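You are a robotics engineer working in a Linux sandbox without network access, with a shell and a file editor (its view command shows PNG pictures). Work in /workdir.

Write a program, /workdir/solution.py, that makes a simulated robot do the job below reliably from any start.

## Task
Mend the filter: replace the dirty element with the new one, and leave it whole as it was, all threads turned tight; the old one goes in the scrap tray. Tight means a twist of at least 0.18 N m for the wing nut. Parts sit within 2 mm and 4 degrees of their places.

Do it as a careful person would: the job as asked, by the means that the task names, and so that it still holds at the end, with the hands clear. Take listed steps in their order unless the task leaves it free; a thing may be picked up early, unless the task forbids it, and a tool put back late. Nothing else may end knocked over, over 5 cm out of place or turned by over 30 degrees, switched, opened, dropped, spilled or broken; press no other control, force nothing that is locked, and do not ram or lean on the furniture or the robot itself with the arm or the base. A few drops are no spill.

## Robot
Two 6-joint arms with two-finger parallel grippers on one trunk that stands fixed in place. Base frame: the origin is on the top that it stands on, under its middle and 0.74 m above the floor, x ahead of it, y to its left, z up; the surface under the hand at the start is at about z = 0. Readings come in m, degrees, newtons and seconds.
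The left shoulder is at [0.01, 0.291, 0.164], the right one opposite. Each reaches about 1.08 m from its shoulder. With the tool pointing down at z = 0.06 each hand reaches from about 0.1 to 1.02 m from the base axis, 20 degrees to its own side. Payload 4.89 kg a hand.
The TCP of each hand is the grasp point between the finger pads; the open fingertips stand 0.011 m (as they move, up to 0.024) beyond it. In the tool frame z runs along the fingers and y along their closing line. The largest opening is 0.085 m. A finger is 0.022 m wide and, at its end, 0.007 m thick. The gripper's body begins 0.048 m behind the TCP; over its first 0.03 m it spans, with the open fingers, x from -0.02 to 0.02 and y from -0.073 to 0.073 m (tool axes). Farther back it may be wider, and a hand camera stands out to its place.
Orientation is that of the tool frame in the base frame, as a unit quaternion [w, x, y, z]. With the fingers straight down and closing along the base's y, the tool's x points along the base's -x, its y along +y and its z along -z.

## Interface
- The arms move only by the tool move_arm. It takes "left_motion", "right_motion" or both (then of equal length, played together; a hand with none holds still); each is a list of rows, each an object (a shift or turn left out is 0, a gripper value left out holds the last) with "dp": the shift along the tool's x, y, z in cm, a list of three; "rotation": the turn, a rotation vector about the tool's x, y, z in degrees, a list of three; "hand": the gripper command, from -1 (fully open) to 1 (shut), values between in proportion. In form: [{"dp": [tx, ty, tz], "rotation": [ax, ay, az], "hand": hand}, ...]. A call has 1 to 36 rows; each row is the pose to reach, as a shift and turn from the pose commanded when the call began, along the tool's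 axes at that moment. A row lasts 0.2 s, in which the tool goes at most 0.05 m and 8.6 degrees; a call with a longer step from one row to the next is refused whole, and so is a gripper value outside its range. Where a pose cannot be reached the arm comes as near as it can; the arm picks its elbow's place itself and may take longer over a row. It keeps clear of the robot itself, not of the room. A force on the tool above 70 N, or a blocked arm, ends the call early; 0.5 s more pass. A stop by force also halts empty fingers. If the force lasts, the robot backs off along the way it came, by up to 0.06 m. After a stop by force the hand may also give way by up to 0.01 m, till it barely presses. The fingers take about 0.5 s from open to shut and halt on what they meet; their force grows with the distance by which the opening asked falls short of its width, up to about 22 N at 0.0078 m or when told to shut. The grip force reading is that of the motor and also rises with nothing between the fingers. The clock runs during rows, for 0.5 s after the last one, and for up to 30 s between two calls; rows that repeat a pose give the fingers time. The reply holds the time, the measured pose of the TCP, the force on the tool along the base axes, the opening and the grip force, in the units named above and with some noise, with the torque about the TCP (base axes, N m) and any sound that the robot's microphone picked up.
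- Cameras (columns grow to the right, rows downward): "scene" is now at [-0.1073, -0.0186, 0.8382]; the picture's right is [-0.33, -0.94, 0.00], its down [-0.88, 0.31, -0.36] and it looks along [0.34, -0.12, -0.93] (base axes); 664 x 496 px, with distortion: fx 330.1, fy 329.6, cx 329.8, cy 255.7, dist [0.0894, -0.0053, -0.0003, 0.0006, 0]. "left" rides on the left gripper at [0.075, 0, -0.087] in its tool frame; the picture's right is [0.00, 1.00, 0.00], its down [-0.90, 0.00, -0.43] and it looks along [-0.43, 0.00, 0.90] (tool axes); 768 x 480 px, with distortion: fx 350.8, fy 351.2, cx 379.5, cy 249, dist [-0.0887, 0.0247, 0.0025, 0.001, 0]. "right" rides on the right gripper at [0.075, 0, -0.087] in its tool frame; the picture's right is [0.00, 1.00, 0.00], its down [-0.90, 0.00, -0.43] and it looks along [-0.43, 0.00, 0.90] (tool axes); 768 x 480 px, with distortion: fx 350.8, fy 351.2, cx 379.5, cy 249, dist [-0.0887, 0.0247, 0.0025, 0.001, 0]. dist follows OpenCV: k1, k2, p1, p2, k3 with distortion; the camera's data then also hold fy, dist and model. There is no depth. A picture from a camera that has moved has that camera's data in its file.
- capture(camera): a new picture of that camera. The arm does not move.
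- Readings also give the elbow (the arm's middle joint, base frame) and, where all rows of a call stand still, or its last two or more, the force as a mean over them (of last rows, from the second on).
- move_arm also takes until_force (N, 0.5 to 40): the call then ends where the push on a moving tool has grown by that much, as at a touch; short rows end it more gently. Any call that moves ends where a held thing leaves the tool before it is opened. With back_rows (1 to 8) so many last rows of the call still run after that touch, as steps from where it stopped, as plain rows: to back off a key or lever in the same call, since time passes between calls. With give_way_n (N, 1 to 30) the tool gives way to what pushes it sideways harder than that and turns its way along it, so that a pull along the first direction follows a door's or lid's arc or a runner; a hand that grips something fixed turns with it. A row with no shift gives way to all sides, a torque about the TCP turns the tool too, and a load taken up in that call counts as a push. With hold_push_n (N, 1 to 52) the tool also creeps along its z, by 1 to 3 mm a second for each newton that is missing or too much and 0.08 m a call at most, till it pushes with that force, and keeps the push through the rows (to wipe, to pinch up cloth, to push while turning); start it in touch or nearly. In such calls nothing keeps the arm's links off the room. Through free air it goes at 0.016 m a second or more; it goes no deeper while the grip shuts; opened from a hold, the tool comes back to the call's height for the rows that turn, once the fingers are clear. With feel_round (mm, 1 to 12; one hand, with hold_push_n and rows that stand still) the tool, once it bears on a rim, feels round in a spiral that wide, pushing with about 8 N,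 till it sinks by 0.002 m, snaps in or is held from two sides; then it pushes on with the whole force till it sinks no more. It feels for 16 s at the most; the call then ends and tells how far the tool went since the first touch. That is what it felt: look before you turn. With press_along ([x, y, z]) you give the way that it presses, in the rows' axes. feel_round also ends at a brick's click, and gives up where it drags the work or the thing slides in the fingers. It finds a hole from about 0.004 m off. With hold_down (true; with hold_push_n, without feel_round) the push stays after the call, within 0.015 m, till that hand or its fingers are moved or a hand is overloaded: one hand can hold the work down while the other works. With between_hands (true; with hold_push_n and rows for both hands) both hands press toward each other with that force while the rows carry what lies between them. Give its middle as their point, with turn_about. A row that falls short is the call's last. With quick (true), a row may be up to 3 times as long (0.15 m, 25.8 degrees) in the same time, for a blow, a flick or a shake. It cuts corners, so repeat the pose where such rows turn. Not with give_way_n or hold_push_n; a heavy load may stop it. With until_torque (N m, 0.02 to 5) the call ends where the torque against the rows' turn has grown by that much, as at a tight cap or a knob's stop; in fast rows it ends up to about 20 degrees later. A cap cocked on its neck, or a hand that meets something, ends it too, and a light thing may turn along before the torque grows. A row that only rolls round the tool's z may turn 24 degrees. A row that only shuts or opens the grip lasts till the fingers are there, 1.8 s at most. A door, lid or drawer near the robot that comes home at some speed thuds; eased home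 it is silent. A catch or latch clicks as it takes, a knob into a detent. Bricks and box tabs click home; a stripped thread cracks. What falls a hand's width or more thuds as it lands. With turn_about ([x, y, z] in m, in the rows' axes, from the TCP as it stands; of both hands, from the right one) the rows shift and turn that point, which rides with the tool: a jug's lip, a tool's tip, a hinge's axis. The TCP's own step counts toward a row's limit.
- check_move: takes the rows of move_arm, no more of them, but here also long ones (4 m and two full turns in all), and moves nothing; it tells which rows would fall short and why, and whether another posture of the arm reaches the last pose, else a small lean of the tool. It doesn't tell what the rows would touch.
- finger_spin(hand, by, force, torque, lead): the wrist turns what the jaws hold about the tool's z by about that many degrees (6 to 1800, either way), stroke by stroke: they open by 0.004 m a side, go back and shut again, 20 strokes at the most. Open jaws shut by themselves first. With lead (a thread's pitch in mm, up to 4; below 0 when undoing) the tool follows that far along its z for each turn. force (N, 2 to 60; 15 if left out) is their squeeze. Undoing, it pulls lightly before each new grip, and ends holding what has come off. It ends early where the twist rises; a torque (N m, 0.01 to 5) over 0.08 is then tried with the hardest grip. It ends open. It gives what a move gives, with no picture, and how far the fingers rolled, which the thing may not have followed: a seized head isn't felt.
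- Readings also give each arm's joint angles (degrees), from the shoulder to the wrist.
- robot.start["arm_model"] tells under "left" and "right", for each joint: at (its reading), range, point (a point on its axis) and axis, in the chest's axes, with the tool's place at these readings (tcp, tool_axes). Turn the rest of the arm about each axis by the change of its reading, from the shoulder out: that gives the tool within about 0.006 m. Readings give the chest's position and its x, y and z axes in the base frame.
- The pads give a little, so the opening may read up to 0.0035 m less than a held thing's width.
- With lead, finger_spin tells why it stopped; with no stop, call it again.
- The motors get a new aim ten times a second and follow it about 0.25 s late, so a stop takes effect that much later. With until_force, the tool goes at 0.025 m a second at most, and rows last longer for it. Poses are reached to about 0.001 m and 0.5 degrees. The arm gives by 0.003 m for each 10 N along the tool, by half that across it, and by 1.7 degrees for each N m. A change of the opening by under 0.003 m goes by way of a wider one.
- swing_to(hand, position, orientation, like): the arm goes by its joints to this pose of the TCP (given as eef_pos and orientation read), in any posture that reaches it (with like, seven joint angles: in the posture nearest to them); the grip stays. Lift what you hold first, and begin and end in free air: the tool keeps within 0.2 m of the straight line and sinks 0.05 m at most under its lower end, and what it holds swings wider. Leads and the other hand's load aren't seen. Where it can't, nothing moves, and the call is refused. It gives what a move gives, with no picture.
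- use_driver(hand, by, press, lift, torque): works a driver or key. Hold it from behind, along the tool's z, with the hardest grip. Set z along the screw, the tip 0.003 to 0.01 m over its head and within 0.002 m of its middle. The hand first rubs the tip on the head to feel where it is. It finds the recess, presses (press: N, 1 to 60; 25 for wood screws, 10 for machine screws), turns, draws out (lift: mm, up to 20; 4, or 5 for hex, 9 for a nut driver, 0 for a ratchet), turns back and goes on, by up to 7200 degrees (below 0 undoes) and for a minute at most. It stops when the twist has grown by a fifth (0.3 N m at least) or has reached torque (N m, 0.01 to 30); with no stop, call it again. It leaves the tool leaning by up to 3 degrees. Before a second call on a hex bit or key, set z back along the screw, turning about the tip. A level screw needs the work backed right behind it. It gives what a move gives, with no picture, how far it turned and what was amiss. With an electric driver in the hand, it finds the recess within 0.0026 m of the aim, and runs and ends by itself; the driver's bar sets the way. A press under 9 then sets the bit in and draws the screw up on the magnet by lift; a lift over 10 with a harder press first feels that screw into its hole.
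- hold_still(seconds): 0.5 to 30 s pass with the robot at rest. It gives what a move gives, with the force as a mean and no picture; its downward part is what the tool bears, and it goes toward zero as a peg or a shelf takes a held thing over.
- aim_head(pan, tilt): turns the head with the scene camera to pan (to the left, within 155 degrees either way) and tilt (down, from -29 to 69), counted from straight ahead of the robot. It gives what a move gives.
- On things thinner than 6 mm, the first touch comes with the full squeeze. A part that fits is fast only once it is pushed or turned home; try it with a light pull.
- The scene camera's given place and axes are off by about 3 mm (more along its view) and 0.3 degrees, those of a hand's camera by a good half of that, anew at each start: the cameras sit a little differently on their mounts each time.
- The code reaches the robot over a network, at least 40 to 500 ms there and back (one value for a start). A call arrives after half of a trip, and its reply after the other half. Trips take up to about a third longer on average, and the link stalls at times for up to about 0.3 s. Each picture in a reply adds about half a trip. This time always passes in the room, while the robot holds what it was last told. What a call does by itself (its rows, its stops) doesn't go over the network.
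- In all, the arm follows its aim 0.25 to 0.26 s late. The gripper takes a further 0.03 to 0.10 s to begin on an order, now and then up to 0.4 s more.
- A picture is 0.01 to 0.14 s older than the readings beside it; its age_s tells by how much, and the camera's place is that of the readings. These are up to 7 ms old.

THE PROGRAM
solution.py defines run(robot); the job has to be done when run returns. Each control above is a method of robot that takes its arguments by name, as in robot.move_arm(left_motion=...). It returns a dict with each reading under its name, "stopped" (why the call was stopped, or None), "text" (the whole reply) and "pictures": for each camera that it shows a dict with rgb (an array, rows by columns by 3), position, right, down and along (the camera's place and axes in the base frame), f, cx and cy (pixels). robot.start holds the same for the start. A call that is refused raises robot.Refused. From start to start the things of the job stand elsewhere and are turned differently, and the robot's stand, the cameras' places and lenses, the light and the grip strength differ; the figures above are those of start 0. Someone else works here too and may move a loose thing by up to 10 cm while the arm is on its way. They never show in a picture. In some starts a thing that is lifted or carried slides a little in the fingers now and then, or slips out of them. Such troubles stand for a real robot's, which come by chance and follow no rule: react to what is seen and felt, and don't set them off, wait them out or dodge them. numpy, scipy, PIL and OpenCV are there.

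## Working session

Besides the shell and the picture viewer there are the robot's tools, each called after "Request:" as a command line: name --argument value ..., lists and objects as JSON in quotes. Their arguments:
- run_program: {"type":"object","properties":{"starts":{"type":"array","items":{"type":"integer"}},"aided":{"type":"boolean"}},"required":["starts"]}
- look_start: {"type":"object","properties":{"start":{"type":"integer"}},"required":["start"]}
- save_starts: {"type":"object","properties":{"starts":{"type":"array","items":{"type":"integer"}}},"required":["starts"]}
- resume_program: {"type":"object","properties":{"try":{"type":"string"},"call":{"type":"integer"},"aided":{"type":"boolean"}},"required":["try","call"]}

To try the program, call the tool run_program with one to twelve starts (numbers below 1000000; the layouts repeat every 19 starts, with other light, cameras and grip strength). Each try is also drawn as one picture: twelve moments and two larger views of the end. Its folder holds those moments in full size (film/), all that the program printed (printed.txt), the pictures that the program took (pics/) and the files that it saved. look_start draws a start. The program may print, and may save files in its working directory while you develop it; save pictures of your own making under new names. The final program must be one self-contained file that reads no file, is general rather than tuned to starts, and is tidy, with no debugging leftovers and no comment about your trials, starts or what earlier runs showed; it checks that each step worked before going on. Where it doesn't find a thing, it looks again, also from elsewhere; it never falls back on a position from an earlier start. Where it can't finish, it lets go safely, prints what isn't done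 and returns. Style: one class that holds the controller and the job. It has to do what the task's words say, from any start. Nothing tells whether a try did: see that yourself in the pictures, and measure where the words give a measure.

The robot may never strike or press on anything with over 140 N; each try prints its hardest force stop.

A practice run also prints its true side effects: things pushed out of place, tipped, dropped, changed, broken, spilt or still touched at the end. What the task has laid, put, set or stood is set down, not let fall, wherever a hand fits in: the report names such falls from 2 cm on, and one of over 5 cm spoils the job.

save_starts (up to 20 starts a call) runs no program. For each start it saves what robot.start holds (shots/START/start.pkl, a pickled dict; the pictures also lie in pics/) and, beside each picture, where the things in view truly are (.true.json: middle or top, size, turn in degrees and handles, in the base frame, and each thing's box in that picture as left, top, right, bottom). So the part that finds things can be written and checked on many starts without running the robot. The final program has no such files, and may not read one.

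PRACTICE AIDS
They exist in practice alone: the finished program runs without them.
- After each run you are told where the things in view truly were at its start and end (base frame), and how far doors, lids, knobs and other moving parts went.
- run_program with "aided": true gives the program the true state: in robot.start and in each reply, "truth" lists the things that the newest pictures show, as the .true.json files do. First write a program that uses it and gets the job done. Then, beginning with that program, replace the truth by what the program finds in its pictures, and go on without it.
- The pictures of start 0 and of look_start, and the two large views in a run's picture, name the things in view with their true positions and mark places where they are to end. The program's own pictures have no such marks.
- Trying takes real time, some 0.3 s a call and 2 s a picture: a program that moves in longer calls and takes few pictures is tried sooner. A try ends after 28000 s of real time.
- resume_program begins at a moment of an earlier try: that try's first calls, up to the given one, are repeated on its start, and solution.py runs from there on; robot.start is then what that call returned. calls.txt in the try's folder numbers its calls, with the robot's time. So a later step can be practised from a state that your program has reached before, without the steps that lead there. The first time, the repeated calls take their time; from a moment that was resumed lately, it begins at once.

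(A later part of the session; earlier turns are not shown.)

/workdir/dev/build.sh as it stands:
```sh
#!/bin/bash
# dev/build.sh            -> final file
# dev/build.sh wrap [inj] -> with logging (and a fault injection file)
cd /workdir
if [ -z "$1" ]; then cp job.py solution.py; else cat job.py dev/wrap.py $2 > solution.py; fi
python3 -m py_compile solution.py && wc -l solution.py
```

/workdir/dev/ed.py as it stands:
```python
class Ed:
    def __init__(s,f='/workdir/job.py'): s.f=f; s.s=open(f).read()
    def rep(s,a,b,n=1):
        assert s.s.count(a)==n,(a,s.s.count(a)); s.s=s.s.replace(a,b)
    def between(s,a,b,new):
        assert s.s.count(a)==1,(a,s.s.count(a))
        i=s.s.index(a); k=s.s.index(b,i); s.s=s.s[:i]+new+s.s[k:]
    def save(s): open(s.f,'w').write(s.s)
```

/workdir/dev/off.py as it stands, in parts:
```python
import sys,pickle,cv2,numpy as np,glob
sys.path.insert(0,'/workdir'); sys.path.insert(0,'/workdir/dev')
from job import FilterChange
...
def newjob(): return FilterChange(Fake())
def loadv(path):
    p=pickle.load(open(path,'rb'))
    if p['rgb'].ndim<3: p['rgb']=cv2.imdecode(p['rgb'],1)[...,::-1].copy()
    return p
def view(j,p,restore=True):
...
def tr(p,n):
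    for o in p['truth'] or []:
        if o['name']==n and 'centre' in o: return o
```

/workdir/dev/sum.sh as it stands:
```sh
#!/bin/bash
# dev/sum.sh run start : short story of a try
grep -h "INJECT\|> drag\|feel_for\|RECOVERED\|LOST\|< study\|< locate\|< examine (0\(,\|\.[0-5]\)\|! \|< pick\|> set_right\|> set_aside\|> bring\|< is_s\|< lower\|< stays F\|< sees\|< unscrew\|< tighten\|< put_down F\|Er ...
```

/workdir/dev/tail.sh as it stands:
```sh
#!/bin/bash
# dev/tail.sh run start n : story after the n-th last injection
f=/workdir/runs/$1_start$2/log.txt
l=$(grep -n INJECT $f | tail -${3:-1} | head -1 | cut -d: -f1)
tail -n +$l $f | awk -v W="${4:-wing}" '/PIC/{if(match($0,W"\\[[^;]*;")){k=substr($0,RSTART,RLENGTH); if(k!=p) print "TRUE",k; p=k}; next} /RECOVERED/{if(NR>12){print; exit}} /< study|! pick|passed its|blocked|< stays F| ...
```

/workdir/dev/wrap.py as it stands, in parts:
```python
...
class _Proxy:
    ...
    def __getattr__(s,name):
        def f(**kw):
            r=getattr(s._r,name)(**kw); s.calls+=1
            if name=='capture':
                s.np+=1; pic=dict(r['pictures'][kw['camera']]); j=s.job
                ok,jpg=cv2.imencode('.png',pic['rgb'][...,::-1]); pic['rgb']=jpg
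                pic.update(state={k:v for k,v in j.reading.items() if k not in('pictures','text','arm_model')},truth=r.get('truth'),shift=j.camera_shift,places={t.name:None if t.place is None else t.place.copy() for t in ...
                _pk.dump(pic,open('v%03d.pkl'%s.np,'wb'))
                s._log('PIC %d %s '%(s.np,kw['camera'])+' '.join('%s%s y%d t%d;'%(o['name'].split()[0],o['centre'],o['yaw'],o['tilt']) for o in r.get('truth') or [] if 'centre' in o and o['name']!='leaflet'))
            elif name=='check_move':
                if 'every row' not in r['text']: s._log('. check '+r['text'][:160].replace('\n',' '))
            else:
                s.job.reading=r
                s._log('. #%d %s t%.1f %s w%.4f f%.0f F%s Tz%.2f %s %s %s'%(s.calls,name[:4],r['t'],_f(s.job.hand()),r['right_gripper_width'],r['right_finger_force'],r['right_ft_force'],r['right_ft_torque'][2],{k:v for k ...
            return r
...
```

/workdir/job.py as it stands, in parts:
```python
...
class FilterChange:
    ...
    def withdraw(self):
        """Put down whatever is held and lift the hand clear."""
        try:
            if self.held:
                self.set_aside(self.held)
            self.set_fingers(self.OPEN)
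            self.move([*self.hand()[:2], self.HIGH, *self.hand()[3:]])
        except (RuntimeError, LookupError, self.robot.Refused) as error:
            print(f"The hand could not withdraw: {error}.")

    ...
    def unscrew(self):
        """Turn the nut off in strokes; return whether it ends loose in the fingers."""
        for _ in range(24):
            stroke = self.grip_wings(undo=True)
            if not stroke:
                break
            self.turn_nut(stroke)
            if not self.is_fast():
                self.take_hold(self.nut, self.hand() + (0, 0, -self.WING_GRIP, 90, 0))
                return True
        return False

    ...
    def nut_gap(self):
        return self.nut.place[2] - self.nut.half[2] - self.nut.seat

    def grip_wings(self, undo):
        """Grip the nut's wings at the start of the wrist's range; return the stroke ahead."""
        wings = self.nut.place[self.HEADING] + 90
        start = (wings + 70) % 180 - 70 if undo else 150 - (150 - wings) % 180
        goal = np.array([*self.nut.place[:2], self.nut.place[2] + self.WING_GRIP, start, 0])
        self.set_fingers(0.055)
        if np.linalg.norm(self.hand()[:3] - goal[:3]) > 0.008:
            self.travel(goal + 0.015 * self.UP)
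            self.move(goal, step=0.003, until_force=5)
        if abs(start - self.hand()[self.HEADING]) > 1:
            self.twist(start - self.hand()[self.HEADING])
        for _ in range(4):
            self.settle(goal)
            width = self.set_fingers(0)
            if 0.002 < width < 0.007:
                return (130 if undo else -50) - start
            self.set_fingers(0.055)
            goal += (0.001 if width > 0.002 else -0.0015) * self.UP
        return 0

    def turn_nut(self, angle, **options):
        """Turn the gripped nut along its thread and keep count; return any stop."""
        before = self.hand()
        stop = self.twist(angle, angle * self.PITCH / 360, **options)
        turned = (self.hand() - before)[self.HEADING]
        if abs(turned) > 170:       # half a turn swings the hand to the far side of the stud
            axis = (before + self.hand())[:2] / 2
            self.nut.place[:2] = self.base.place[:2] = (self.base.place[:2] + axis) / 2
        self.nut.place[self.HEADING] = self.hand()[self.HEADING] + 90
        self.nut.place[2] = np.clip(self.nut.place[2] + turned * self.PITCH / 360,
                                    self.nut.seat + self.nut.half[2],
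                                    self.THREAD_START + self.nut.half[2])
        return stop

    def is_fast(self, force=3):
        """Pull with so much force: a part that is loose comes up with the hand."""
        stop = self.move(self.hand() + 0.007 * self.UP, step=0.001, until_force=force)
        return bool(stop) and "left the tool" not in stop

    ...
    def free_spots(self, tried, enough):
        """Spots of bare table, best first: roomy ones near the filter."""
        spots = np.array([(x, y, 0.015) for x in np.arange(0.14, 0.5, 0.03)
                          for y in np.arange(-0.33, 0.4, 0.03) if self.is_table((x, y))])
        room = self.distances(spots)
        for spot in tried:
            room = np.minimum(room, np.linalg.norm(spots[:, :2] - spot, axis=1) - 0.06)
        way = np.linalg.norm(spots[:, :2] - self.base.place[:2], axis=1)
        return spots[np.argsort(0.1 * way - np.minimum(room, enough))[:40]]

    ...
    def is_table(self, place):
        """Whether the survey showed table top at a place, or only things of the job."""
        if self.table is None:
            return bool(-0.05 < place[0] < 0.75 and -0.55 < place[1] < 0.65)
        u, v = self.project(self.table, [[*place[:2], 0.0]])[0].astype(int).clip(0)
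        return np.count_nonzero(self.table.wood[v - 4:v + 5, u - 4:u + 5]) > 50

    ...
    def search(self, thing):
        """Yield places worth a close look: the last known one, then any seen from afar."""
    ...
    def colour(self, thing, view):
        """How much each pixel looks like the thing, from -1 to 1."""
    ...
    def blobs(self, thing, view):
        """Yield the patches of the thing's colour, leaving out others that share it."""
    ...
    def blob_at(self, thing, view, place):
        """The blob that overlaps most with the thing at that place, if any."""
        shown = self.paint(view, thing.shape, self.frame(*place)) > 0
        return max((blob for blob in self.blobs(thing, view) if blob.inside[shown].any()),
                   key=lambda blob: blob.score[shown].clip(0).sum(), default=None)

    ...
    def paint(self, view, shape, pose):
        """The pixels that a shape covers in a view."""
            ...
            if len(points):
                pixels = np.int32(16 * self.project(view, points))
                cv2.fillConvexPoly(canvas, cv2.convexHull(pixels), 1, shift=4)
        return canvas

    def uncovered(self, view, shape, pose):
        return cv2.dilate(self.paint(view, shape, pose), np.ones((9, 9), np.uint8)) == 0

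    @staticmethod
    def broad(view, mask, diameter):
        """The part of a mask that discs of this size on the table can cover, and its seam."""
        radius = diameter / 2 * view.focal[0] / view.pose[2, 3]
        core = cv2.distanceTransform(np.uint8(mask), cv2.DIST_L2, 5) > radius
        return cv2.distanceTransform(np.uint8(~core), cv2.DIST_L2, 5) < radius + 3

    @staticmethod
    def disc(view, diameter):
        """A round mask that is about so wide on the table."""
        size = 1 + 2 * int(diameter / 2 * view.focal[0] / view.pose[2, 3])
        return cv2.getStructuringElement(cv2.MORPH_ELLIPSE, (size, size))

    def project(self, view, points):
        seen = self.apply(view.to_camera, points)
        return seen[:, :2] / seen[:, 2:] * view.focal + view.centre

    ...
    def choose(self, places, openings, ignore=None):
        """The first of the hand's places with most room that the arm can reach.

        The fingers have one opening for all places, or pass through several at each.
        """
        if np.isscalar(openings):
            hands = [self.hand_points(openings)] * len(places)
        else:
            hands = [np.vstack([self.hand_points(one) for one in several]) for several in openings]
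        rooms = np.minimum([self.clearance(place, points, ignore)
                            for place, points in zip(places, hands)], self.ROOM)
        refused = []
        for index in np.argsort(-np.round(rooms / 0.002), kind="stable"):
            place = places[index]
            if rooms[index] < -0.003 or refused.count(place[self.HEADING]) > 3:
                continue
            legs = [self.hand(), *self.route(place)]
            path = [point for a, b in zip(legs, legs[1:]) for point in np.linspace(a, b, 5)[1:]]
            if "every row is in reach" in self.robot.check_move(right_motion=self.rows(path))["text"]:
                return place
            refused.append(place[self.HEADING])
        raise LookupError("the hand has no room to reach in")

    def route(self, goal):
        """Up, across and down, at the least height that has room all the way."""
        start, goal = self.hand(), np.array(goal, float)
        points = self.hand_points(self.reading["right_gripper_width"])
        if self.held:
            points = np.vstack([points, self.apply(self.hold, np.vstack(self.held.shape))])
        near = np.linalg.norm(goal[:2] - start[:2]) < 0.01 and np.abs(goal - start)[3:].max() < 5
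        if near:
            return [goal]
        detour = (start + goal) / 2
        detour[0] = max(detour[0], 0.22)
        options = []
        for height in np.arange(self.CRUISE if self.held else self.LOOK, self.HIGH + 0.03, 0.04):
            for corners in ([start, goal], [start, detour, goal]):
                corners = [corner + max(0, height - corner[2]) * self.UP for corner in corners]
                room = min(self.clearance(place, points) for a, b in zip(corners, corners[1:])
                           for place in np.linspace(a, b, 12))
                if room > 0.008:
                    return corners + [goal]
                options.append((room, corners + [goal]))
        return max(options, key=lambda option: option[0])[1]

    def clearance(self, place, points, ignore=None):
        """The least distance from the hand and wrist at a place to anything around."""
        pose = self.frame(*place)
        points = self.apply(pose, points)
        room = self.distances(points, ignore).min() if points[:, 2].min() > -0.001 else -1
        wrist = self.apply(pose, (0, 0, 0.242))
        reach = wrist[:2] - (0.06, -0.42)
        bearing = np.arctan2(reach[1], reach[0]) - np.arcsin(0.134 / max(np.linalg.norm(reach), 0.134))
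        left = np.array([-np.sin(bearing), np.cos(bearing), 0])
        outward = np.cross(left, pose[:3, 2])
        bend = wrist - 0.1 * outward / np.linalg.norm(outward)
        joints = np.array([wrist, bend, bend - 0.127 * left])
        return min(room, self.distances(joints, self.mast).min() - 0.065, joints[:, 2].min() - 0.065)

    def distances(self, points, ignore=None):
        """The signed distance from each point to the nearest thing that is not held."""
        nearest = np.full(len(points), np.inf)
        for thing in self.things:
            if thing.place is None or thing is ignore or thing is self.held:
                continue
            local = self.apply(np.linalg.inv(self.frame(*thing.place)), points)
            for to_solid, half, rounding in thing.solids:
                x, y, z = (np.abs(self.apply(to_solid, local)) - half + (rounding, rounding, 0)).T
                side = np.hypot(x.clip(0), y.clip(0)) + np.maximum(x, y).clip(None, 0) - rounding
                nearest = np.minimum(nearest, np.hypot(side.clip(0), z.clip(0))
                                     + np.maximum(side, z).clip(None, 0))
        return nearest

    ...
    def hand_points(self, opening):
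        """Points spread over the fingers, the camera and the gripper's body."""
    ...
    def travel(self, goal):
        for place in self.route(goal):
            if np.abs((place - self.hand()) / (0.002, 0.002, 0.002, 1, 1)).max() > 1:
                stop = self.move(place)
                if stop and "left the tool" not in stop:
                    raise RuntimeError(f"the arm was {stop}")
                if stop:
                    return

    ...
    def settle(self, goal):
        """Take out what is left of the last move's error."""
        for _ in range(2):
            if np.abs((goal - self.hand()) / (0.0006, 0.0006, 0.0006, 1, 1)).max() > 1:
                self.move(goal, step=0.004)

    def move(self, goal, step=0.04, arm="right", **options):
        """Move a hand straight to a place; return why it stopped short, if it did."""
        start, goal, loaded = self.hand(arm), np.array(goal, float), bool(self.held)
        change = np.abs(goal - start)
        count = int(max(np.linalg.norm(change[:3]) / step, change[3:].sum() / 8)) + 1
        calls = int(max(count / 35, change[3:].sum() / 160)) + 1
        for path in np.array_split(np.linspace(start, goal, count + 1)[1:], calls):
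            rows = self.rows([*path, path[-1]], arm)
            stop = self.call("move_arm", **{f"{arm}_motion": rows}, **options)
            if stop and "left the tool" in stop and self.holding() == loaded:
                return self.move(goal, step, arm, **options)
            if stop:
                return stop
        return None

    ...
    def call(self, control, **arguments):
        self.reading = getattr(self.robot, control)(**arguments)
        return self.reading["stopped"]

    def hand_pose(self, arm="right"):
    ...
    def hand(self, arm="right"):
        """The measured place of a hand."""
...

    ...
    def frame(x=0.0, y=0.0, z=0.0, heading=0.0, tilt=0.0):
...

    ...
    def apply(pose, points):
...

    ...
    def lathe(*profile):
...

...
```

```bash
cd /workdir && mkdir -p tmp && cat > tmp/p.py <<'EOF'
import sys; sys.path.insert(0,'/workdir/dev')
from ed import Ed
e=Ed()
e.rep('''                break
            self.turn_nut(stroke)
            if not self.is_fast():''','''                break
            if self.nut_gap() > 0.006:      # on its last turn it can catch; turning in frees it
                self.turn_nut(-30)
                stroke += 30
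            self.turn_nut(stroke)
            if not self.is_fast():''')
e.rep("start = (wings + 70) % 180 - 70 if undo","start = (wings + 60) % 180 - 60 if undo")
e.rep("if abs(turned) > 170:       # half a turn swings the hand to the far side of the stud",
      "if 170 < abs(turned) < 190:     # half a turn swings the hand to the stud's far side")
e.rep('''            self.move([*self.hand()[:2], self.HIGH, *self.hand()[3:]])
''','''            self.move(self.hand() + 0.1 * self.UP, step=0.005, until_force=10)
''')
e.rep('''        spots = np.array([(x, y, 0.015) for x in np.arange(0.14, 0.5, 0.03)
                          for y in np.arange(-0.33, 0.4, 0.03) if self.is_table((x, y))])
''','''        spots = np.array([(x, y, 0.015) for x in np.arange(0.14, 0.42, 0.03)
                          for y in np.arange(-0.3, 0.31, 0.03)
                          if self.is_table((x, y)) and self.arm_room(self.frame(x, y, 0.03)) > 0.02])
''')
e.between('''            legs = [self.hand(), *self.route(place)]''','''            if "every row is in reach"''',
'''            path = self.along([self.hand(), *self.route(place)], 5) + [place]
''')
e.between('''    def route(self, goal):''','''    def distances(self, points''','''    def route(self, goal):
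        """Up, upright across and down, at the least height that has room all the way."""
        start, goal = self.hand(), np.array(goal, float)
        if np.linalg.norm(goal[:2] - start[:2]) < 0.01 and np.abs(goal - start)[3:].max() < 5:
            return [goal]
        points = self.hand_points(self.reading["right_gripper_width"])
        if self.held:
            points = np.vstack([points, self.apply(self.hold, np.vstack(self.held.shape))])
        detour = (start + goal) / 2
        detour[0] = max(detour[0], 0.22)
        options = []
        for height in np.arange(self.CRUISE if self.held else self.LOOK, self.HIGH + 0.03, 0.04):
            for across in ([start, goal], [start, detour, goal]):
                corners = [corner + max(0, height - corner[2]) * self.UP for corner in
                           [start, *(one * (1, 1, 1, 1, 0) for one in across), goal]]
                room = min(self.clearance(place, points) for place in corners[:1] + self.along(corners, 11))
                if room > 0.008:
                    return corners + [goal]
                options.append((room, corners + [goal]))
        return max(options, key=lambda option: option[0])[1]

    def along(self, corners, count):
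        """So many places on each leg between the corners."""
        return [place for a, b in zip(corners, corners[1:]) if self.differ(a, b, 0.002)
                for place in np.linspace(a, b, count + 1)[1:]]

    def clearance(self, place, points, ignore=None):
        """The least distance from the hand and arm at a place to anything around."""
        pose = self.frame(*place)
        points = self.apply(pose, points)
        if points[:, 2].min() < -0.001:
            return -1
        return min(self.distances(points, ignore).min(), self.arm_room(pose))

    def arm_room(self, pose):
        """The room of the wrist and elbow at a pose; none if the arm is near a singularity."""
        shoulder, wrist = np.array([0.06, -0.42, 0.164]), self.apply(pose, (0, 0, 0.242))
        x, y, _ = wrist - shoulder
        bearing = np.arctan2(y, x) - np.arcsin(0.134 / max(np.hypot(x, y), 0.134))
        ahead, left, up = self.frame(heading=np.degrees(bearing))[:3, :3].T
        outward = np.cross(left, pose[:3, 2])
        bend = wrist - 0.1 * outward / np.linalg.norm(outward)
        far, high = (bend - shoulder) @ ahead, (bend - shoulder) @ up
        span, upper_arm, forearm = np.hypot(far, high), 0.425, 0.392
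        if not 0.15 < span < 0.795 or np.linalg.norm(outward) < 0.65:
            return -1
        slope = np.arctan2(high, far) + np.arccos(
            (upper_arm ** 2 + span ** 2 - forearm ** 2) / (2 * upper_arm * span))
        elbow = shoulder + upper_arm * np.cos(slope) * ahead + 0.14 * left
        joints = np.array([wrist, bend, bend - 0.127 * left])
        return min(self.distances(joints, self.mast).min() - 0.065, joints[:, 2].min() - 0.065,
                   np.hypot(*elbow[:2]) - 0.09)

''')
e.rep("if np.abs((place - self.hand()) / (0.002, 0.002, 0.002, 1, 1)).max() > 1:","if self.differ(place, self.hand(), 0.002):")
e.rep("if np.abs((goal - self.hand()) / (0.0006, 0.0006, 0.0006, 1, 1)).max() > 1:","if self.differ(goal, self.hand(), 0.0006):")
e.rep("change[3:].sum() / 8)) + 1","change[3:].sum() / 7)) + 1")
e.rep('''        self.reading = getattr(self.robot, control)(**arguments)
        return self.reading["stopped"]
''','''        """Work a control and keep its readings; return why it ended early, if it did."""
        self.reading = getattr(self.robot, control)(**arguments)
        short = "at the end of its reach" if "out of reach" in self.reading["text"] else None
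        return self.reading["stopped"] or short
''')
e.rep('''    @staticmethod
    def wrap(heading):''','''    @staticmethod
    def differ(a, b, distance):
        """Whether two places are more than a distance or a degree apart."""
        return bool(np.any(np.abs(a - b) > (distance, distance, distance, 1, 1)))

    @staticmethod
    def wrap(heading):''')
e.save()
EOF
python3 tmp/p.py && sed -i "s/(r\['stopped'\] or '')\[:110\]/(r['stopped'] or ('SHORT' if 'out of reach' in r['text'] else ''))[:110]/" dev/wrap.py && dev/build.sh wrap dev/inj_loop.py
```

```text
1170 solution.py
```

Request:
run_program --starts '[7,12,14,3]' --aided true

```text
start 7: the program ran to its end; ended at 322 s after 193 calls; force stops 0; side effects: none; picture: runs/026_start7/film.png
truly, at the start (base frame, m): new element middle [0.163, 0.23, 0.023], turned -46.0 degrees; filter bowl middle [0.235, 0.05, 0.06], turned -90.0 degrees; wing nut middle [0.235, 0.05, 0.101], turned -90.0 degrees; scrap tray top [0.206, -0.136, 0.004], turned -121.0 degrees; leaflet middle [0.5, 0.004, 0.133], turned -75.0 degrees; scrap tray middle [0.206, -0.136, 0.013], turned -121.0 degrees
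truly, at the end (base frame, m): new element middle [0.163, 0.23, 0.023], turned -46.0 degrees; filter bowl middle [0.346, -0.295, 0.029], turned -30.0 degrees; wing nut middle [0.29, 0.241, 0.011], turned -45.0 degrees; dirty element middle [0.235, 0.05, 0.059], turned -90.0 degrees; scrap tray top [0.207, -0.136, 0.004], turned -120.0 degrees; scrap tray middle [0.207, -0.136, 0.013], turned -120.0 degrees; leaflet middle [0.5, 0.004, 0.133], turned -75.0 degrees
FAIL the arm was at the end of its reach
{'LOST:bowl': 1, 'is_seated:bowl': 2, 'study:bowl': 1} pics 17

start 12: the program ran to its end; ended at 1211 s after 835 calls; force stops 0; side effects: none; picture: runs/026_start12/film.png
truly, at the start (base frame, m): new element middle [0.098, 0.125, 0.023], turned 69.0 degrees; filter bowl middle [0.135, 0.0, 0.06], turned -90.0 degrees; wing nut middle [0.135, 0.0, 0.101], turned -90.0 degrees; scrap tray top [0.099, -0.152, 0.004], turned -113.0 degrees; leaflet middle [0.423, -0.112, 0.133], turned -75.0 degrees
truly, at the end (base frame, m): new element middle [0.085, 0.157, 0.023], turned 101.0 degrees; filter bowl middle [0.258, -0.233, 0.029], turned -89.0 degrees; wing nut middle [0.2, 0.15, 0.011], turned -45.0 degrees; dirty element middle [0.135, 0.0, 0.059], turned -89.0 degrees; scrap tray top [0.099, -0.152, 0.004], turned -113.0 degrees; leaflet middle [0.423, -0.112, 0.133], turned -75.0 degrees; scrap tray middle [0.099, -0.152, 0.013], turned -113.0 degrees
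2 5 FAIL the bowl could not be put in its place
{'LOST:bowl': 3, 'is_seated:bowl': 19, 'study:bowl': 19, 'pick:bowl': 2} pics 114

start 14: the program ran to its end; ended at 1527 s after 1055 calls; force stops 0; side effects: none; picture: runs/026_start14/film.png
truly, at the start (base frame, m): new element middle [0.277, 0.167, 0.023], turned -150.0 degrees; filter bowl middle [0.185, 0.0, 0.06], turned -90.0 degrees; wing nut middle [0.185, 0.0, 0.101], turned -90.0 degrees; scrap tray top [0.217, -0.158, 0.004], turned -77.0 degrees; leaflet middle [0.474, -0.085, 0.133], turned -80.0 degrees; scrap tray middle [0.217, -0.158, 0.013], turned -77.0 degrees
truly, at the end (base frame, m): new element middle [0.308, 0.204, 0.023], turned -153.0 degrees; filter bowl middle [0.199, 0.269, 0.03], turned -63.0 degrees; wing nut middle [0.17, 0.15, 0.011], turned -45.0 degrees; dirty element middle [0.185, 0.0, 0.059], turned -90.0 degrees; scrap tray top [0.218, -0.16, 0.004], turned -77.0 degrees
11 2 11 3 {'LOST:bowl': 8, 'is_seated:bowl': 27, 'study:bowl': 27, 'pick:bowl': 5, 'stays:bowl': 1} pics 145

start 3: the program ran to its end; ended at 968 s after 556 calls; force stops 0; side effects: none; picture: runs/026_start3/film.png
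truly, at the start (base frame, m): new element middle [0.217, 0.259, 0.023], turned 114.0 degrees; filter bowl middle [0.235, 0.1, 0.06], turned -90.0 degrees; wing nut middle [0.235, 0.1, 0.101], turned -90.0 degrees; scrap tray top [0.224, -0.038, 0.004], turned -74.0 degrees; leaflet middle [0.525, 0.072, 0.133], turned -86.0 degrees; scrap tray middle [0.224, -0.038, 0.013], turned -74.0 degrees
truly, at the end (base frame, m): new element middle [0.222, 0.265, 0.023], turned 118.0 degrees; filter bowl middle [0.356, -0.25, 0.029], turned -90.0 degrees; wing nut middle [0.319, 0.241, 0.011], turned 135.0 degrees; dirty element middle [0.235, 0.1, 0.059], turned -90.0 degrees; scrap tray top [0.224, -0.038, 0.004], turned -74.0 degrees; scrap tray middle [0.224, -0.038, 0.013], turned -74.0 degrees; leaflet middle [0.525, 0.072, 0.133], turned -86.0 degrees
 "solution.py", line 383, in fetch
    self.set_right(part)
    ~~~~~~~~~~~~~~^^^^^^
  File "solution.py", line 1115, in g
    try: r=fn(*a,**k)
           ~~^^^^^^^^
  File "solution.py", line 406, in set_right
    self.pick(part, grips, least, 0.016)
    ~~~~~~~~~^^^^^^^^^^^^^^^^^^^^^^^^^^^
  File "solution.py", line 1115, in g
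    try: r=fn(*a,**k)
           ~~^^^^^^^^
  File "solution.py", line 451, in pick
    self.travel(above)
    ~~~~~~~~~~~^^^^^^^
  File "solution.py", line 948, in travel
    raise RuntimeError(f"the arm was {stop}")
RuntimeError: the arm was at the end of its reach

{'LOST:bowl': 3, 'is_seated:bowl': 11, 'study:bowl': 11, 'put_down': 1} pics 60
```

```bash
cd /workdir && for s in 7 3; do grep -v "fit \|PIC" runs/026_start$s/log.txt | grep -B9 -m1 "SHORT" | cut -c1-170; echo; done; dev/tail.sh 026 12 1 filter | head -70
```

```text
   . #182 move t301.8 [0.3501 -0.2998 0.1456 -30 0] w0.0852 f0 F[-0.6, -0.7, 0.6] Tz0.01   
   . #184 move t305.1 [0.2332 0.0483 0.1445 -0 -0] w0.0852 f0 F[-0.8, -0.5, -0.3] Tz0.03   
  < is_seated False
  > locate bowl
   > examine bowl [0.3503 -0.2996 0.0300 60 0] 0
    . #187 move t308.8 [0.3515 -0.2979 0.1439 0 0] w0.0852 f0 F[0.2, -0.8, -0.3] Tz0.02   
    > study bowl <obj> [0.3441 -0.2936 0.0300 0 0]
     . check right hand would fall short: row 5, 6 (row 5: joint 6 at its end (1 is at the shoulder); short by 0.001 m and 6.0 degrees; another posture of the arm reaches
     . #191 move t313.5 [0.3489 -0.2956 0.1444 98 0] w0.0852 f0 F[0.7, 0.2, 0.2] Tz0.01   
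     . #192 move t316.6 [0.3452 -0.2928 0.1454 174 -0] w0.0852 f0 F[0.3, -0.1, -0.2] Tz0.00  SHORT 

     . #550 move t959.8 [0.3593 -0.2511 0.1449 180 0] w0.0852 f0 F[0.8, -0.4, 0.5] Tz-0.04   
    < study (0.9699,[0.3623 -0.2513 0.0290 0 90]) cpu1.6
   < examine (0.9699,[0.3623 -0.2513 0.0290 0 90]) cpu1.8
  < locate True cpu1.8 [0.3623 -0.2513 0.0290 0 90]
  > set_right bowl
   > pick bowl ([0.3724 -0.2513 0.0298 180 -30],[0.3727 -0.2513 0.0295 0 60]) 0.052 0.016
    . #553 move t963.1 [0.3593 -0.2510 0.1448 180 0] w0.0744 f0 F[-0.6, -0.6, 0.2] Tz0.04   
    . #554 move t964.3 [0.3724 -0.2522 0.1454 180 0] w0.0744 f0 F[0.3, -0.8, -0.2] Tz0.04   
    . #555 move t966.5 [0.3730 -0.2487 0.1446 180 -30] w0.0744 f0 F[0.2, -0.2, -0.1] Tz-0.03   
    . #556 move t967.5 [0.3725 -0.2487 0.1289 180 -30] w0.0744 f0 F[0.9, -0.2, 0.3] Tz-0.01  SHORT 

 LOST bowl
TRUE filter[0.241, -0.352, 0.03] y126 t180;
 < study (0.9134,[0.2416 -0.3514 0.0300 -4 180]) cpu3.1
 ! pick no room
 pick: . #402 [0.2427 -0.3513 0.0214 -4 45] w0.0741 f0 F[1.1, 0.1, 
 . #405 [0.2424 -0.3513 0.0281 -4 45] w0.0576 f39 F[-0.6, 0. True
 > set_aside bowl 180.1 -30
TRUE filter[0.246, -0.244, 0.029] y-105 t90;
 < study (0.967,[0.2516 -0.2453 0.0290 -15 90]) cpu1.5
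 ! pick no room
 pick: . #441 [0.2613 -0.2478 0.0298 165 -15] w0.0740 f0 F[0.1, 1. 
 . #444 [0.2610 -0.2480 0.0366 165 -15] w0.0571 f40 F[-0.3, True
 > set_aside bowl 360.1 60
TRUE filter[0.231, -0.221, 0.03] y-153 t180;
 < study (0.9033,[0.2314 -0.2207 0.0300 19 180]) cpu1.6
 ! pick no room
 ! pick no room
 pick: . #485 [0.2327 -0.2197 0.0221 19 30] w0.0743 f0 F[0.0, 0.1, 
 . #489 [0.2316 -0.2208 0.0286 20 30] w0.0623 f38 F[0.1, -0. True
 > set_aside bowl 180.3 -30
TRUE filter[0.261, -0.253, 0.029] y86 t90;
 < study (0.9663,[0.2665 -0.2532 0.0290 -4 90]) cpu1.6
 ! pick no room
 pick: . #525 [0.2756 -0.2541 0.0296 176 -15] w0.0743 f0 F[-0.4, - 
 . #529 [0.2761 -0.2536 0.0369 176 -15] w0.0576 f39 F[0.0, 0 True
 > set_aside bowl 360.4 60
TRUE filter[0.234, -0.225, 0.03] y-77 t180;
 < study (0.905,[0.2353 -0.2243 0.0300 6 180]) cpu1.6
 pick: . #565 [0.2372 -0.2244 0.0222 186 -30] w0.0743 f0 F[-0.2, - 
 . #569 [0.2357 -0.2243 0.0290 186 -30] w0.0630 f38 F[-0.5, True
 > set_aside bowl 360.2 60
TRUE filter[0.227, -0.239, 0.029] y165 t90;
 < study (0.9562,[0.2281 -0.2390 0.0290 -105 90]) cpu1.6
 ! pick no room
 ! pick no room
 ! pick no room
 pick: . #601 [0.2278 -0.2388 0.0429 -15 -0] w0.0765 f0 F[-0.4, -0 
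 . #604 [0.2280 -0.2390 0.0495 -15 0] w0.0601 f38 F[-0.5, 0. True
 > set_aside bowl 269.8 0.1439
TRUE filter[0.232, -0.241, 0.029] y90 t90;
 < study (0.9677,[0.2378 -0.2409 0.0290 -0 90]) cpu1.5
 pick: . #630 [0.2486 -0.2409 0.0305 180 -30] w0.0743 f0 F[0.3, 0. 
 . #635 [0.2479 -0.2419 0.0365 180 -30] w0.0576 f39 F[0.4, - True
 > set_aside bowl 360 59.87
TRUE filter[0.231, -0.24, 0.03] y-7 t180;
 < study (0.9052,[0.2314 -0.2393 0.0300 30 180]) cpu1.6
 ! pick no room
 ! pick no room
 pick: . #670 [0.2323 -0.2387 0.0213 30 30] w0.0744 f0 F[0.6, 0.1, 
 . #674 [0.2315 -0.2387 0.0300 30 30] w0.0629 f38 F[0.7, 0.2 True
 > set_aside bowl 179.6 -30
TRUE filter[0.26, -0.25, 0.029] y86 t90;
 < study (0.9661,[0.2608 -0.2503 0.0290 176 90]) cpu1.6
 ! pick no room
 ! pick no room
 pick: . #708 [0.2511 -0.2492 0.0295 176 0] w0.0743 f0 F[0.2, 0.2 
 . #711 [0.2518 -0.2490 0.0365 176 0] w0.0576 f40 F[0.5, -0 True
 > set_aside bowl 180.4 -30
TRUE filter[0.22, -0.233, 0.029] y90 t90;
 < study (0.9655,[0.2203 -0.2327 0.0290 180 90])
 ! pick no room
 ! pick no room
 ! pick no room
 pick: . #746 [0.2197 -0.2321 0.0429 -0 0] w0.0745 f0 F[0.6, -0.8 
 . #750 [0.2207 -0.2330 0.0498 0 -0] w0.0575 f39 F[-0.2, 0. True
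 > set_aside bowl 0.282 -0.1144
TRUE filter[0.229, -0.239, 0.029] y90 t90;
 < study (0.9658,[0.2346 -0.2382 0.0290 -0 90]) cpu1.6
 pick: . #779 [0.2436 -0.2380 0.0295 180 -30] w0.0739 f0 F[0.1, - 
 . #783 [0.2448 -0.2381 0.0362 180 -30] w0.0577 f39 F[0.0, True
```

```bash
cd /workdir && cat dev/t7.py; grep -n "PIC\|< study" runs/026_start12/log.txt | sed 's/new\[.*filter/filter/; s/wing.*//' | tail -62 | head -24 | cut -c1-110
```

```text
from off import *
rows=[]
for f in sys.argv[2:]:
    j=newjob(); p=loadv(f); v=view(j,p); t=getattr(j,sys.argv[1])
    sc=j.colour(t,v); im=v.bgr.copy()
    for q,pl in j.sightings(t,v): draw(j,v,t,pl,im); print(f,round(q,2),pl)
    rows.append(np.hstack([im,cv2.applyColorMap(np.uint8((sc*v.known+1)*127),cv2.COLORMAP_JET)]))
cv2.imwrite('tmp/a.png',np.vstack(rows))
723:    PIC 63 right filter[0.231, -0.221, 0.03] y-153 t180; 
728:     PIC 64 right filter[0.231, -0.221, 0.03] y-153 t180; 
729:    < study (0.9033,[0.2314 -0.2207 0.0300 19 180]) cpu1.6
747:     PIC 65 right filter[0.231, -0.221, 0.03] y-153 t180; 
754:     PIC 66 right filter[0.231, -0.221, 0.03] y-153 t180; 
783:   PIC 67 right filter[0.261, -0.253, 0.029] y86 t90; 
788:    PIC 68 right filter[0.261, -0.253, 0.029] y86 t90; 
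791:    PIC 69 right filter[0.261, -0.253, 0.029] y86 t90; 
796:     PIC 70 right filter[0.261, -0.253, 0.029] y86 t90; 
797:    < study (0.9663,[0.2665 -0.2532 0.0290 -4 90]) cpu1.6
809:     PIC 71 right filter[0.261, -0.253, 0.029] y86 t90; 
816:     PIC 72 right filter[0.261, -0.253, 0.029] y86 t90; 
845:   PIC 73 right filter[0.234, -0.225, 0.03] y-77 t180; 
850:    PIC 74 right filter[0.234, -0.225, 0.03] y-77 t180; 
853:    PIC 75 right filter[0.234, -0.225, 0.03] y-77 t180; 
859:     PIC 76 right filter[0.234, -0.225, 0.03] y-77 t180; 
860:    < study (0.905,[0.2353 -0.2243 0.0300 6 180]) cpu1.6
870:     PIC 77 right filter[0.234, -0.225, 0.03] y-77 t180; 
876:     PIC 78 right filter[0.234, -0.225, 0.03] y-77 t180; 
904:   PIC 79 right filter[0.227, -0.239, 0.029] y165 t90; 
909:    PIC 80 right filter[0.227, -0.239, 0.029] y165 t90; 
915:     PIC 81 right filter[0.227, -0.239, 0.029] y165 t90; 
916:    < study (0.9562,[0.2281 -0.2390 0.0290 -105 90]) cpu1.6
932:     PIC 82 right filter[0.227, -0.239, 0.029] y165 t90; 
```

```bash
cd /workdir && cat > dev/t9.py <<'EOF'
from off import *
rows=[]
for f in sys.argv[1:]:
    j=newjob(); p=loadv(f); v=view(j,p); t=j.bowl
    o=tr(p,'filter bowl'); c=j.project(v,[o['centre']])[0].astype(int)
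    sc=j.colour(t,v); x0,y0=max(c[0]-110,0),max(c[1]-110,0)
    cr=lambda im: cv2.resize(im[y0:y0+220,x0:x0+220],(300,300))
    rows.append(np.vstack([cr(v.bgr),cr(cv2.applyColorMap(np.uint8((sc*v.known+1)*127),cv2.COLORMAP_JET))]))
cv2.imwrite('tmp/a.png',np.hstack(rows))
EOF
cd dev && python3 t9.py ../runs/026_start12/v0{69,70,80,81}.pkl 2>&1; cd ..; mv dev/tmp/a.png tmp/ 2>/dev/null; PYTHONPATH=dev python3 dev/t9.py runs/026_start12/v0{69,70,80,81}.pkl
```

```text
Traceback (most recent call last):
  File "/workdir/dev/t9.py", line 1, in <module>
    from off import *
  File "/workdir/dev/off.py", line 1, in <module>
    import sys,pickle,cv2,numpy as np,glob
ModuleNotFoundError: No module named 'cv2'
```

View /workdir/tmp/a.png

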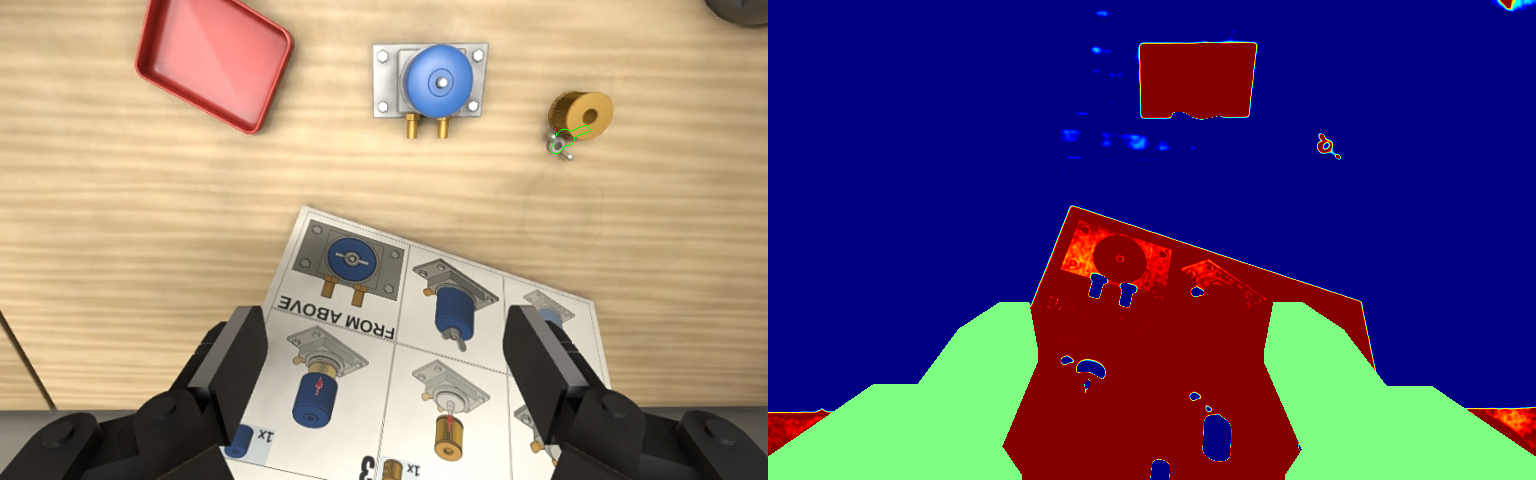

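```bash
cd /workdir && echo $PYTHONPATH; python3 dev/t9.py runs/026_start12/v0{69,70,80,81}.pkl && echo ok
```

```text
ok
```

View /workdir/tmp/a.png

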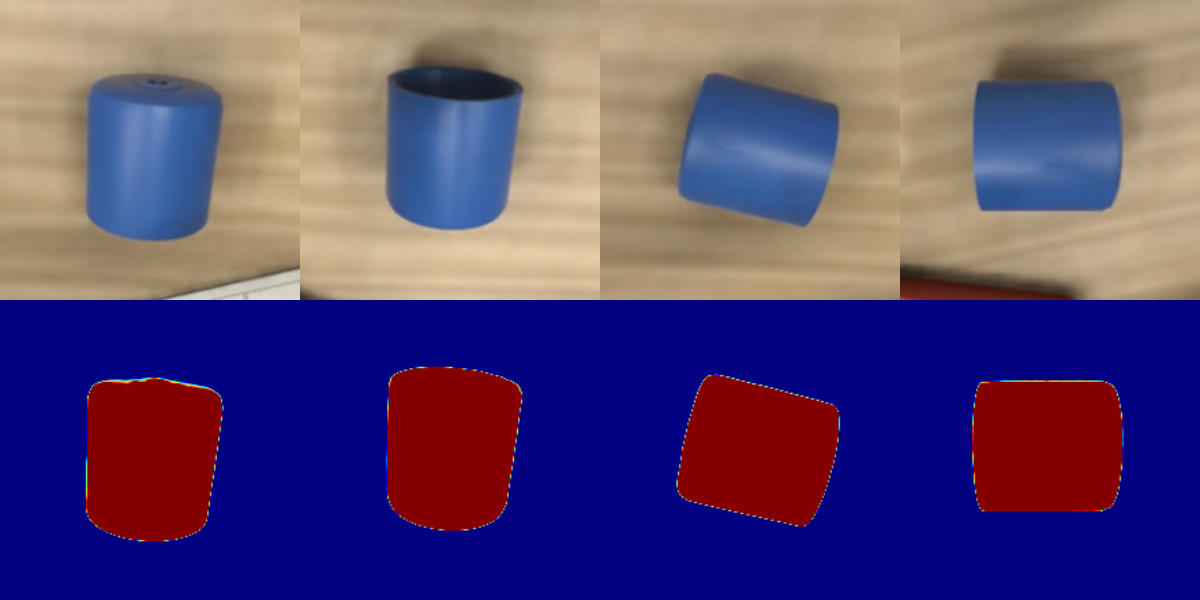

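```bash
cd /workdir && cat > tmp/p.py <<'EOF'
import sys; sys.path.insert(0,'/workdir/dev')
from ed import Ed
e=Ed()
e.rep("self.arm_room(self.frame(x, y, 0.03)) > 0.02","self.arm_room((x, y, 0.03, 45, 0)) > 0.02")
e.rep('''        pose = self.frame(*place)
        points = self.apply(pose, points)
        if points[:, 2].min() < -0.001:
            return -1
        return min(self.distances(points, ignore).min(), self.arm_room(pose))

    def arm_room(self, pose):
        """The room of the wrist and elbow at a pose; none if the arm is near a singularity."""
''','''        points = self.apply(self.frame(*place), points)
        if points[:, 2].min() < -0.001:
            return -1
        return min(self.distances(points, ignore).min(), self.arm_room(place))

    def arm_room(self, place):
        """The room of the wrist and elbow at a place; none near a joint's end or singularity."""
        pose = self.frame(*place)
''')
e.rep('''        if not 0.15 < span < 0.795 or np.linalg.norm(outward) < 0.65:
''','''        roll = place[self.HEADING] - np.degrees(bearing)
        if not 0.15 < span < 0.795 or np.linalg.norm(outward) < 0.65 or abs(roll) > 166:
''')
e.rep('''        if part is self.new and axis[2] < 0:
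            axis = -axis
''','''        if (part is self.new and axis[2] < 0) or (part is self.bowl and self.is_reversed(blobs, place)):
            axis = -axis
''')
e.rep('''    def stays(self, thing):''','''    def is_reversed(self, blobs, place):
        """Whether the bowl lies with its dark mouth where that place has its top."""
        ends = [[self.lathe((0.024, z))] for z in (-0.03, 0.03)]
        mouth, top = (min((blob.view.light[shown].mean() for blob in blobs if (
            shown := self.paint(blob.view, end, self.frame(*place)) > 0).any()), default=0) for end in ends)
        return abs(place[self.TILT] - 90) < 20 and top < mouth - 0.3

    def stays(self, thing):''')
e.save()
EOF
python3 tmp/p.py; cat > dev/t10.py <<'EOF'
from off import *
import re
# all lying-bowl studies: cue values
for d in sorted(glob.glob('runs/02[06]_start*')):
    L=open(d+'/log.txt').read().split('\n'); pics=[]
    for l in L:
        m=re.search(r'PIC (\d+)',l)
        if m: pics.append(int(m.group(1)))
        m=re.search(r'< study \(([\d.]+),\[(.*?) 90\]',l)
        if m and abs(float(m.group(2).split()[2])-0.029)<0.002:
            pl=np.array([float(x) for x in m.group(2).split()]+[90]); j=newjob(); blobs=[]
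            for k in pics[-2:]:
                p=loadv(d+'/v%03d.pkl'%k); v=view(j,p); blobs.append(j.blob_at(j.bowl,v,pl))
            ends=[[j.lathe((0.024,z))] for z in (-0.03,0.03)]
            val=[[round(float(b.view.light[j.paint(b.view,e,j.frame(*pl))>0].mean()),2) for b in blobs] for e in ends]
            print(d[5:],pics[-1],pl[3],tr(p,'filter bowl')['yaw'],val,j.is_reversed(blobs,pl))
EOF
python3 dev/t10.py; dev/sum.sh 026 3 | grep -v "examine\|locate T" | head -60
```

```text
020_start1 34 125.0 34.0 [[-0.47, -0.83], [-0.47, -0.45]] False
020_start1 39 124.0 34.0 [[-0.48, -0.82], [-0.51, -0.44]] False
020_start12 23 -60.0 -150.0 [[-0.54, -0.35], [-0.25, -0.13]] False
020_start12 28 -174.0 97.0 [[-0.62, -1.61], [-0.49, -0.19]] False
020_start14 58 -49.0 40.0 [[-0.75, -0.35], [-0.33, -0.4]] False
020_start14 63 179.0 -90.0 [[-0.58, -1.52], [-0.47, -0.27]] False
020_start7 27 65.0 -25.0 [[-0.74, -0.54], [-0.79, -0.59]] False
020_start7 31 65.0 -25.0 [[-0.6, -0.54], [-0.79, -0.6]] False
020_start7 35 65.0 -25.0 [[-0.56, -0.62], [-0.79, -0.6]] False
020_start7 40 -105.0 165.0 [[-0.56, -0.56], [-0.54, -0.46]] False
026_start12 13 -108.0 162.0 [[-0.37, -0.66], [-0.14, -0.11]] False
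026_start12 40 -103.0 167.0 [[-0.47, -0.57], [-0.44, -0.35]] False
026_start12 58 -15.0 -105.0 [[-0.75, -0.52], [-0.64, -1.08]] True
026_start12 70 -4.0 86.0 [[-0.62, -0.52], [-0.51, -1.24]] True
026_start12 81 -105.0 165.0 [[-0.47, -0.48], [-0.48, -0.34]] False
026_start12 86 -0.0 90.0 [[-0.69, -0.5], [-0.58, -1.33]] True
026_start12 97 176.0 86.0 [[-0.53, -1.45], [-0.63, -0.43]] False
026_start12 102 180.0 90.0 [[-0.5, -1.43], [-0.62, -0.44]] False
026_start12 107 -0.0 90.0 [[-0.67, -0.51], [-0.53, -1.3]] True
026_start14 55 -151.0 -60.0 [[-0.96, -1.47], [-0.33, -0.32]] False
026_start14 75 55.0 -35.0 [[-0.45, -0.37], [-0.63, -0.73]] False
026_start14 80 74.0 -15.0 [[-0.28, -0.35], [-0.58, -0.8]] True
026_start14 85 75.0 -15.0 [[-0.28, -0.34], [-0.61, -0.82]] True
026_start14 90 74.0 -15.0 [[-0.33, -0.34], [-0.61, -0.81]] True
026_start14 95 75.0 -14.0 [[-0.26, -0.33], [-0.57, -0.78]] True
026_start14 100 74.0 -15.0 [[-0.31, -0.35], [-0.58, -0.8]] True
026_start14 105 76.0 -14.0 [[-0.24, -0.37], [-0.52, -0.83]] True
026_start14 116 -151.0 120.0 [[-0.92, -1.48], [-0.33, -0.31]] False
026_start14 122 -149.0 122.0 [[-0.72, -1.27], [-0.26, -0.22]] False
026_start14 133 -113.0 -24.0 [[-0.63, -0.54], [-0.57, -0.51]] False
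026_start3 10 -165.0 -76.0 [[-1.16, -0.98], [-0.48, -0.33]] False
026_start3 20 -0.0 90.0 [[-0.66, -0.52], [-0.65, -1.38]] True
026_start3 30 -0.0 90.0 [[-0.73, -0.51], [-0.75, -1.38]] True
026_start3 40 -0.0 90.0 [[-0.64, -0.53], [-0.65, -1.41]] True
026_start3 55 -0.0 -90.0 [[-0.72, -0.51], [-0.74, -1.39]] True
026_start3 60 0.0 -90.0 [[-0.66, -0.52], [-0.69, -1.41]] True
026_start7 13 59.0 149.0 [[-0.83, -0.52], [-0.8, -0.62]] False
> bring wing nut g
  < sees_nut_on_bowl True
  < unscrew True
 > set_aside wing nut
> bring bowl g
  < pick True
 > set_aside bowl
  LOST bowl
  < is_seated False
    < study (0.9522,[0.1801 0.2137 0.0290 -165 90]) cpu1.6
  > set_right bowl
   < pick True
   > set_aside bowl 360 60
  < is_seated False
    < study (0.9,[0.3168 -0.2396 0.0300 10 180]) cpu1.7
  > set_right bowl
   < pick True
   > set_aside bowl 180.3 -30
  < is_seated False
    < study (0.9682,[0.3246 -0.2409 0.0290 -0 90]) cpu1.5
  > set_right bowl
   < pick True
   > set_aside bowl 360.1 59.98
  < is_seated False
    < study (0.8933,[0.3193 -0.2417 0.0300 16 180]) cpu1.6
  > set_right bowl
    ! pick LookupError('the hand has no room to reach in')
   < pick True
   > set_aside bowl 179.9 -30
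  < is_seated False
    < study (0.9708,[0.3415 -0.2427 0.0290 -0 90]) cpu1.6
  > set_right bowl
   < pick True
   > set_aside bowl 359.5 59.84
  < is_seated False
    < study (0.8945,[0.3174 -0.2411 0.0300 9 180]) cpu1.7
  > set_right bowl
   < pick True
   > set_aside bowl 179.9 -30
  < is_seated False
    < study (0.9653,[0.3248 -0.2397 0.0290 -0 90]) cpu1.6
  > set_right bowl
   < pick True
   > set_aside bowl 359.9 59.98
  < is_seated False
    < study (0.8899,[0.3229 -0.2415 0.0300 18 180]) cpu1.6
  > set_right bowl
    ! pick LookupError('the hand has no room to reach in')
   < pick True
   > set_aside bowl 180 -30
    < put_down False
    LOST bowl
  < is_seated False
    < study (0.9143,[0.2905 -0.2354 0.0300 22 180]) cpu1.6
  > set_right bowl
    ! pick LookupError('the hand has no room to reach in')
   < pick True
   > set_aside bowl 180.1 -30
  < is_seated False
    < study (0.971,[0.3401 -0.2407 0.0290 -0 90]) cpu1.7
```

```bash
cd /workdir && grep "PIC \(9\|1[0-5]\) " runs/026_start3/log.txt | sed 's/new\[.*filter/filter/; s/wing.*//'; dev/tail.sh 026 14 3 filter | head -50; python3 dev/t9.py runs/026_start14/v0{79,80}.pkl runs/026_start3/v0{09,10}.pkl
```

```text
    PIC 9 right filter[0.183, 0.216, 0.029] y-76 t90; 
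     PIC 10 right filter[0.183, 0.216, 0.029] y-76 t90; 
     PIC 11 right filter[0.183, 0.216, 0.029] y-76 t90; 
     PIC 12 right filter[0.183, 0.216, 0.029] y-76 t90; 
   PIC 13 right filter[0.316, -0.239, 0.03] y-73 t180; 
    PIC 14 right filter[0.316, -0.239, 0.03] y-73 t180; 
     PIC 15 right filter[0.316, -0.239, 0.03] y-73 t180; 
 LOST bowl
TRUE filter[0.167, -0.068, 0.034] y160 t8;
 < study (0.9688,[0.1681 -0.0662 0.0349 -110 10]) cpu1.8
 ! pick no room
 pick: . #536 [0.1679 -0.0680 0.0460 70 -15] w0.0743 f0 F[0.1, -0. 
 . #540 [0.1672 -0.0671 0.0528 70 -15] w0.0580 f28 F[0.4, -0 True
 > set_aside bowl 359.9 -5.081
TRUE filter[0.318, 0.3, 0.03] y90 t0;
 < study (0.9614,[0.3177 0.3011 0.0300 0 0]) cpu1.6
 pick: . #565 [0.3181 0.3004 0.0504 180 0] w0.0853 f0 F[0.4, 0.5, - 
 . #568 [0.3178 0.3010 0.0575 180 -0] w0.0579 f29 F[-0.3, -0. True
 LOST bowl
RECOVERED after 2
```

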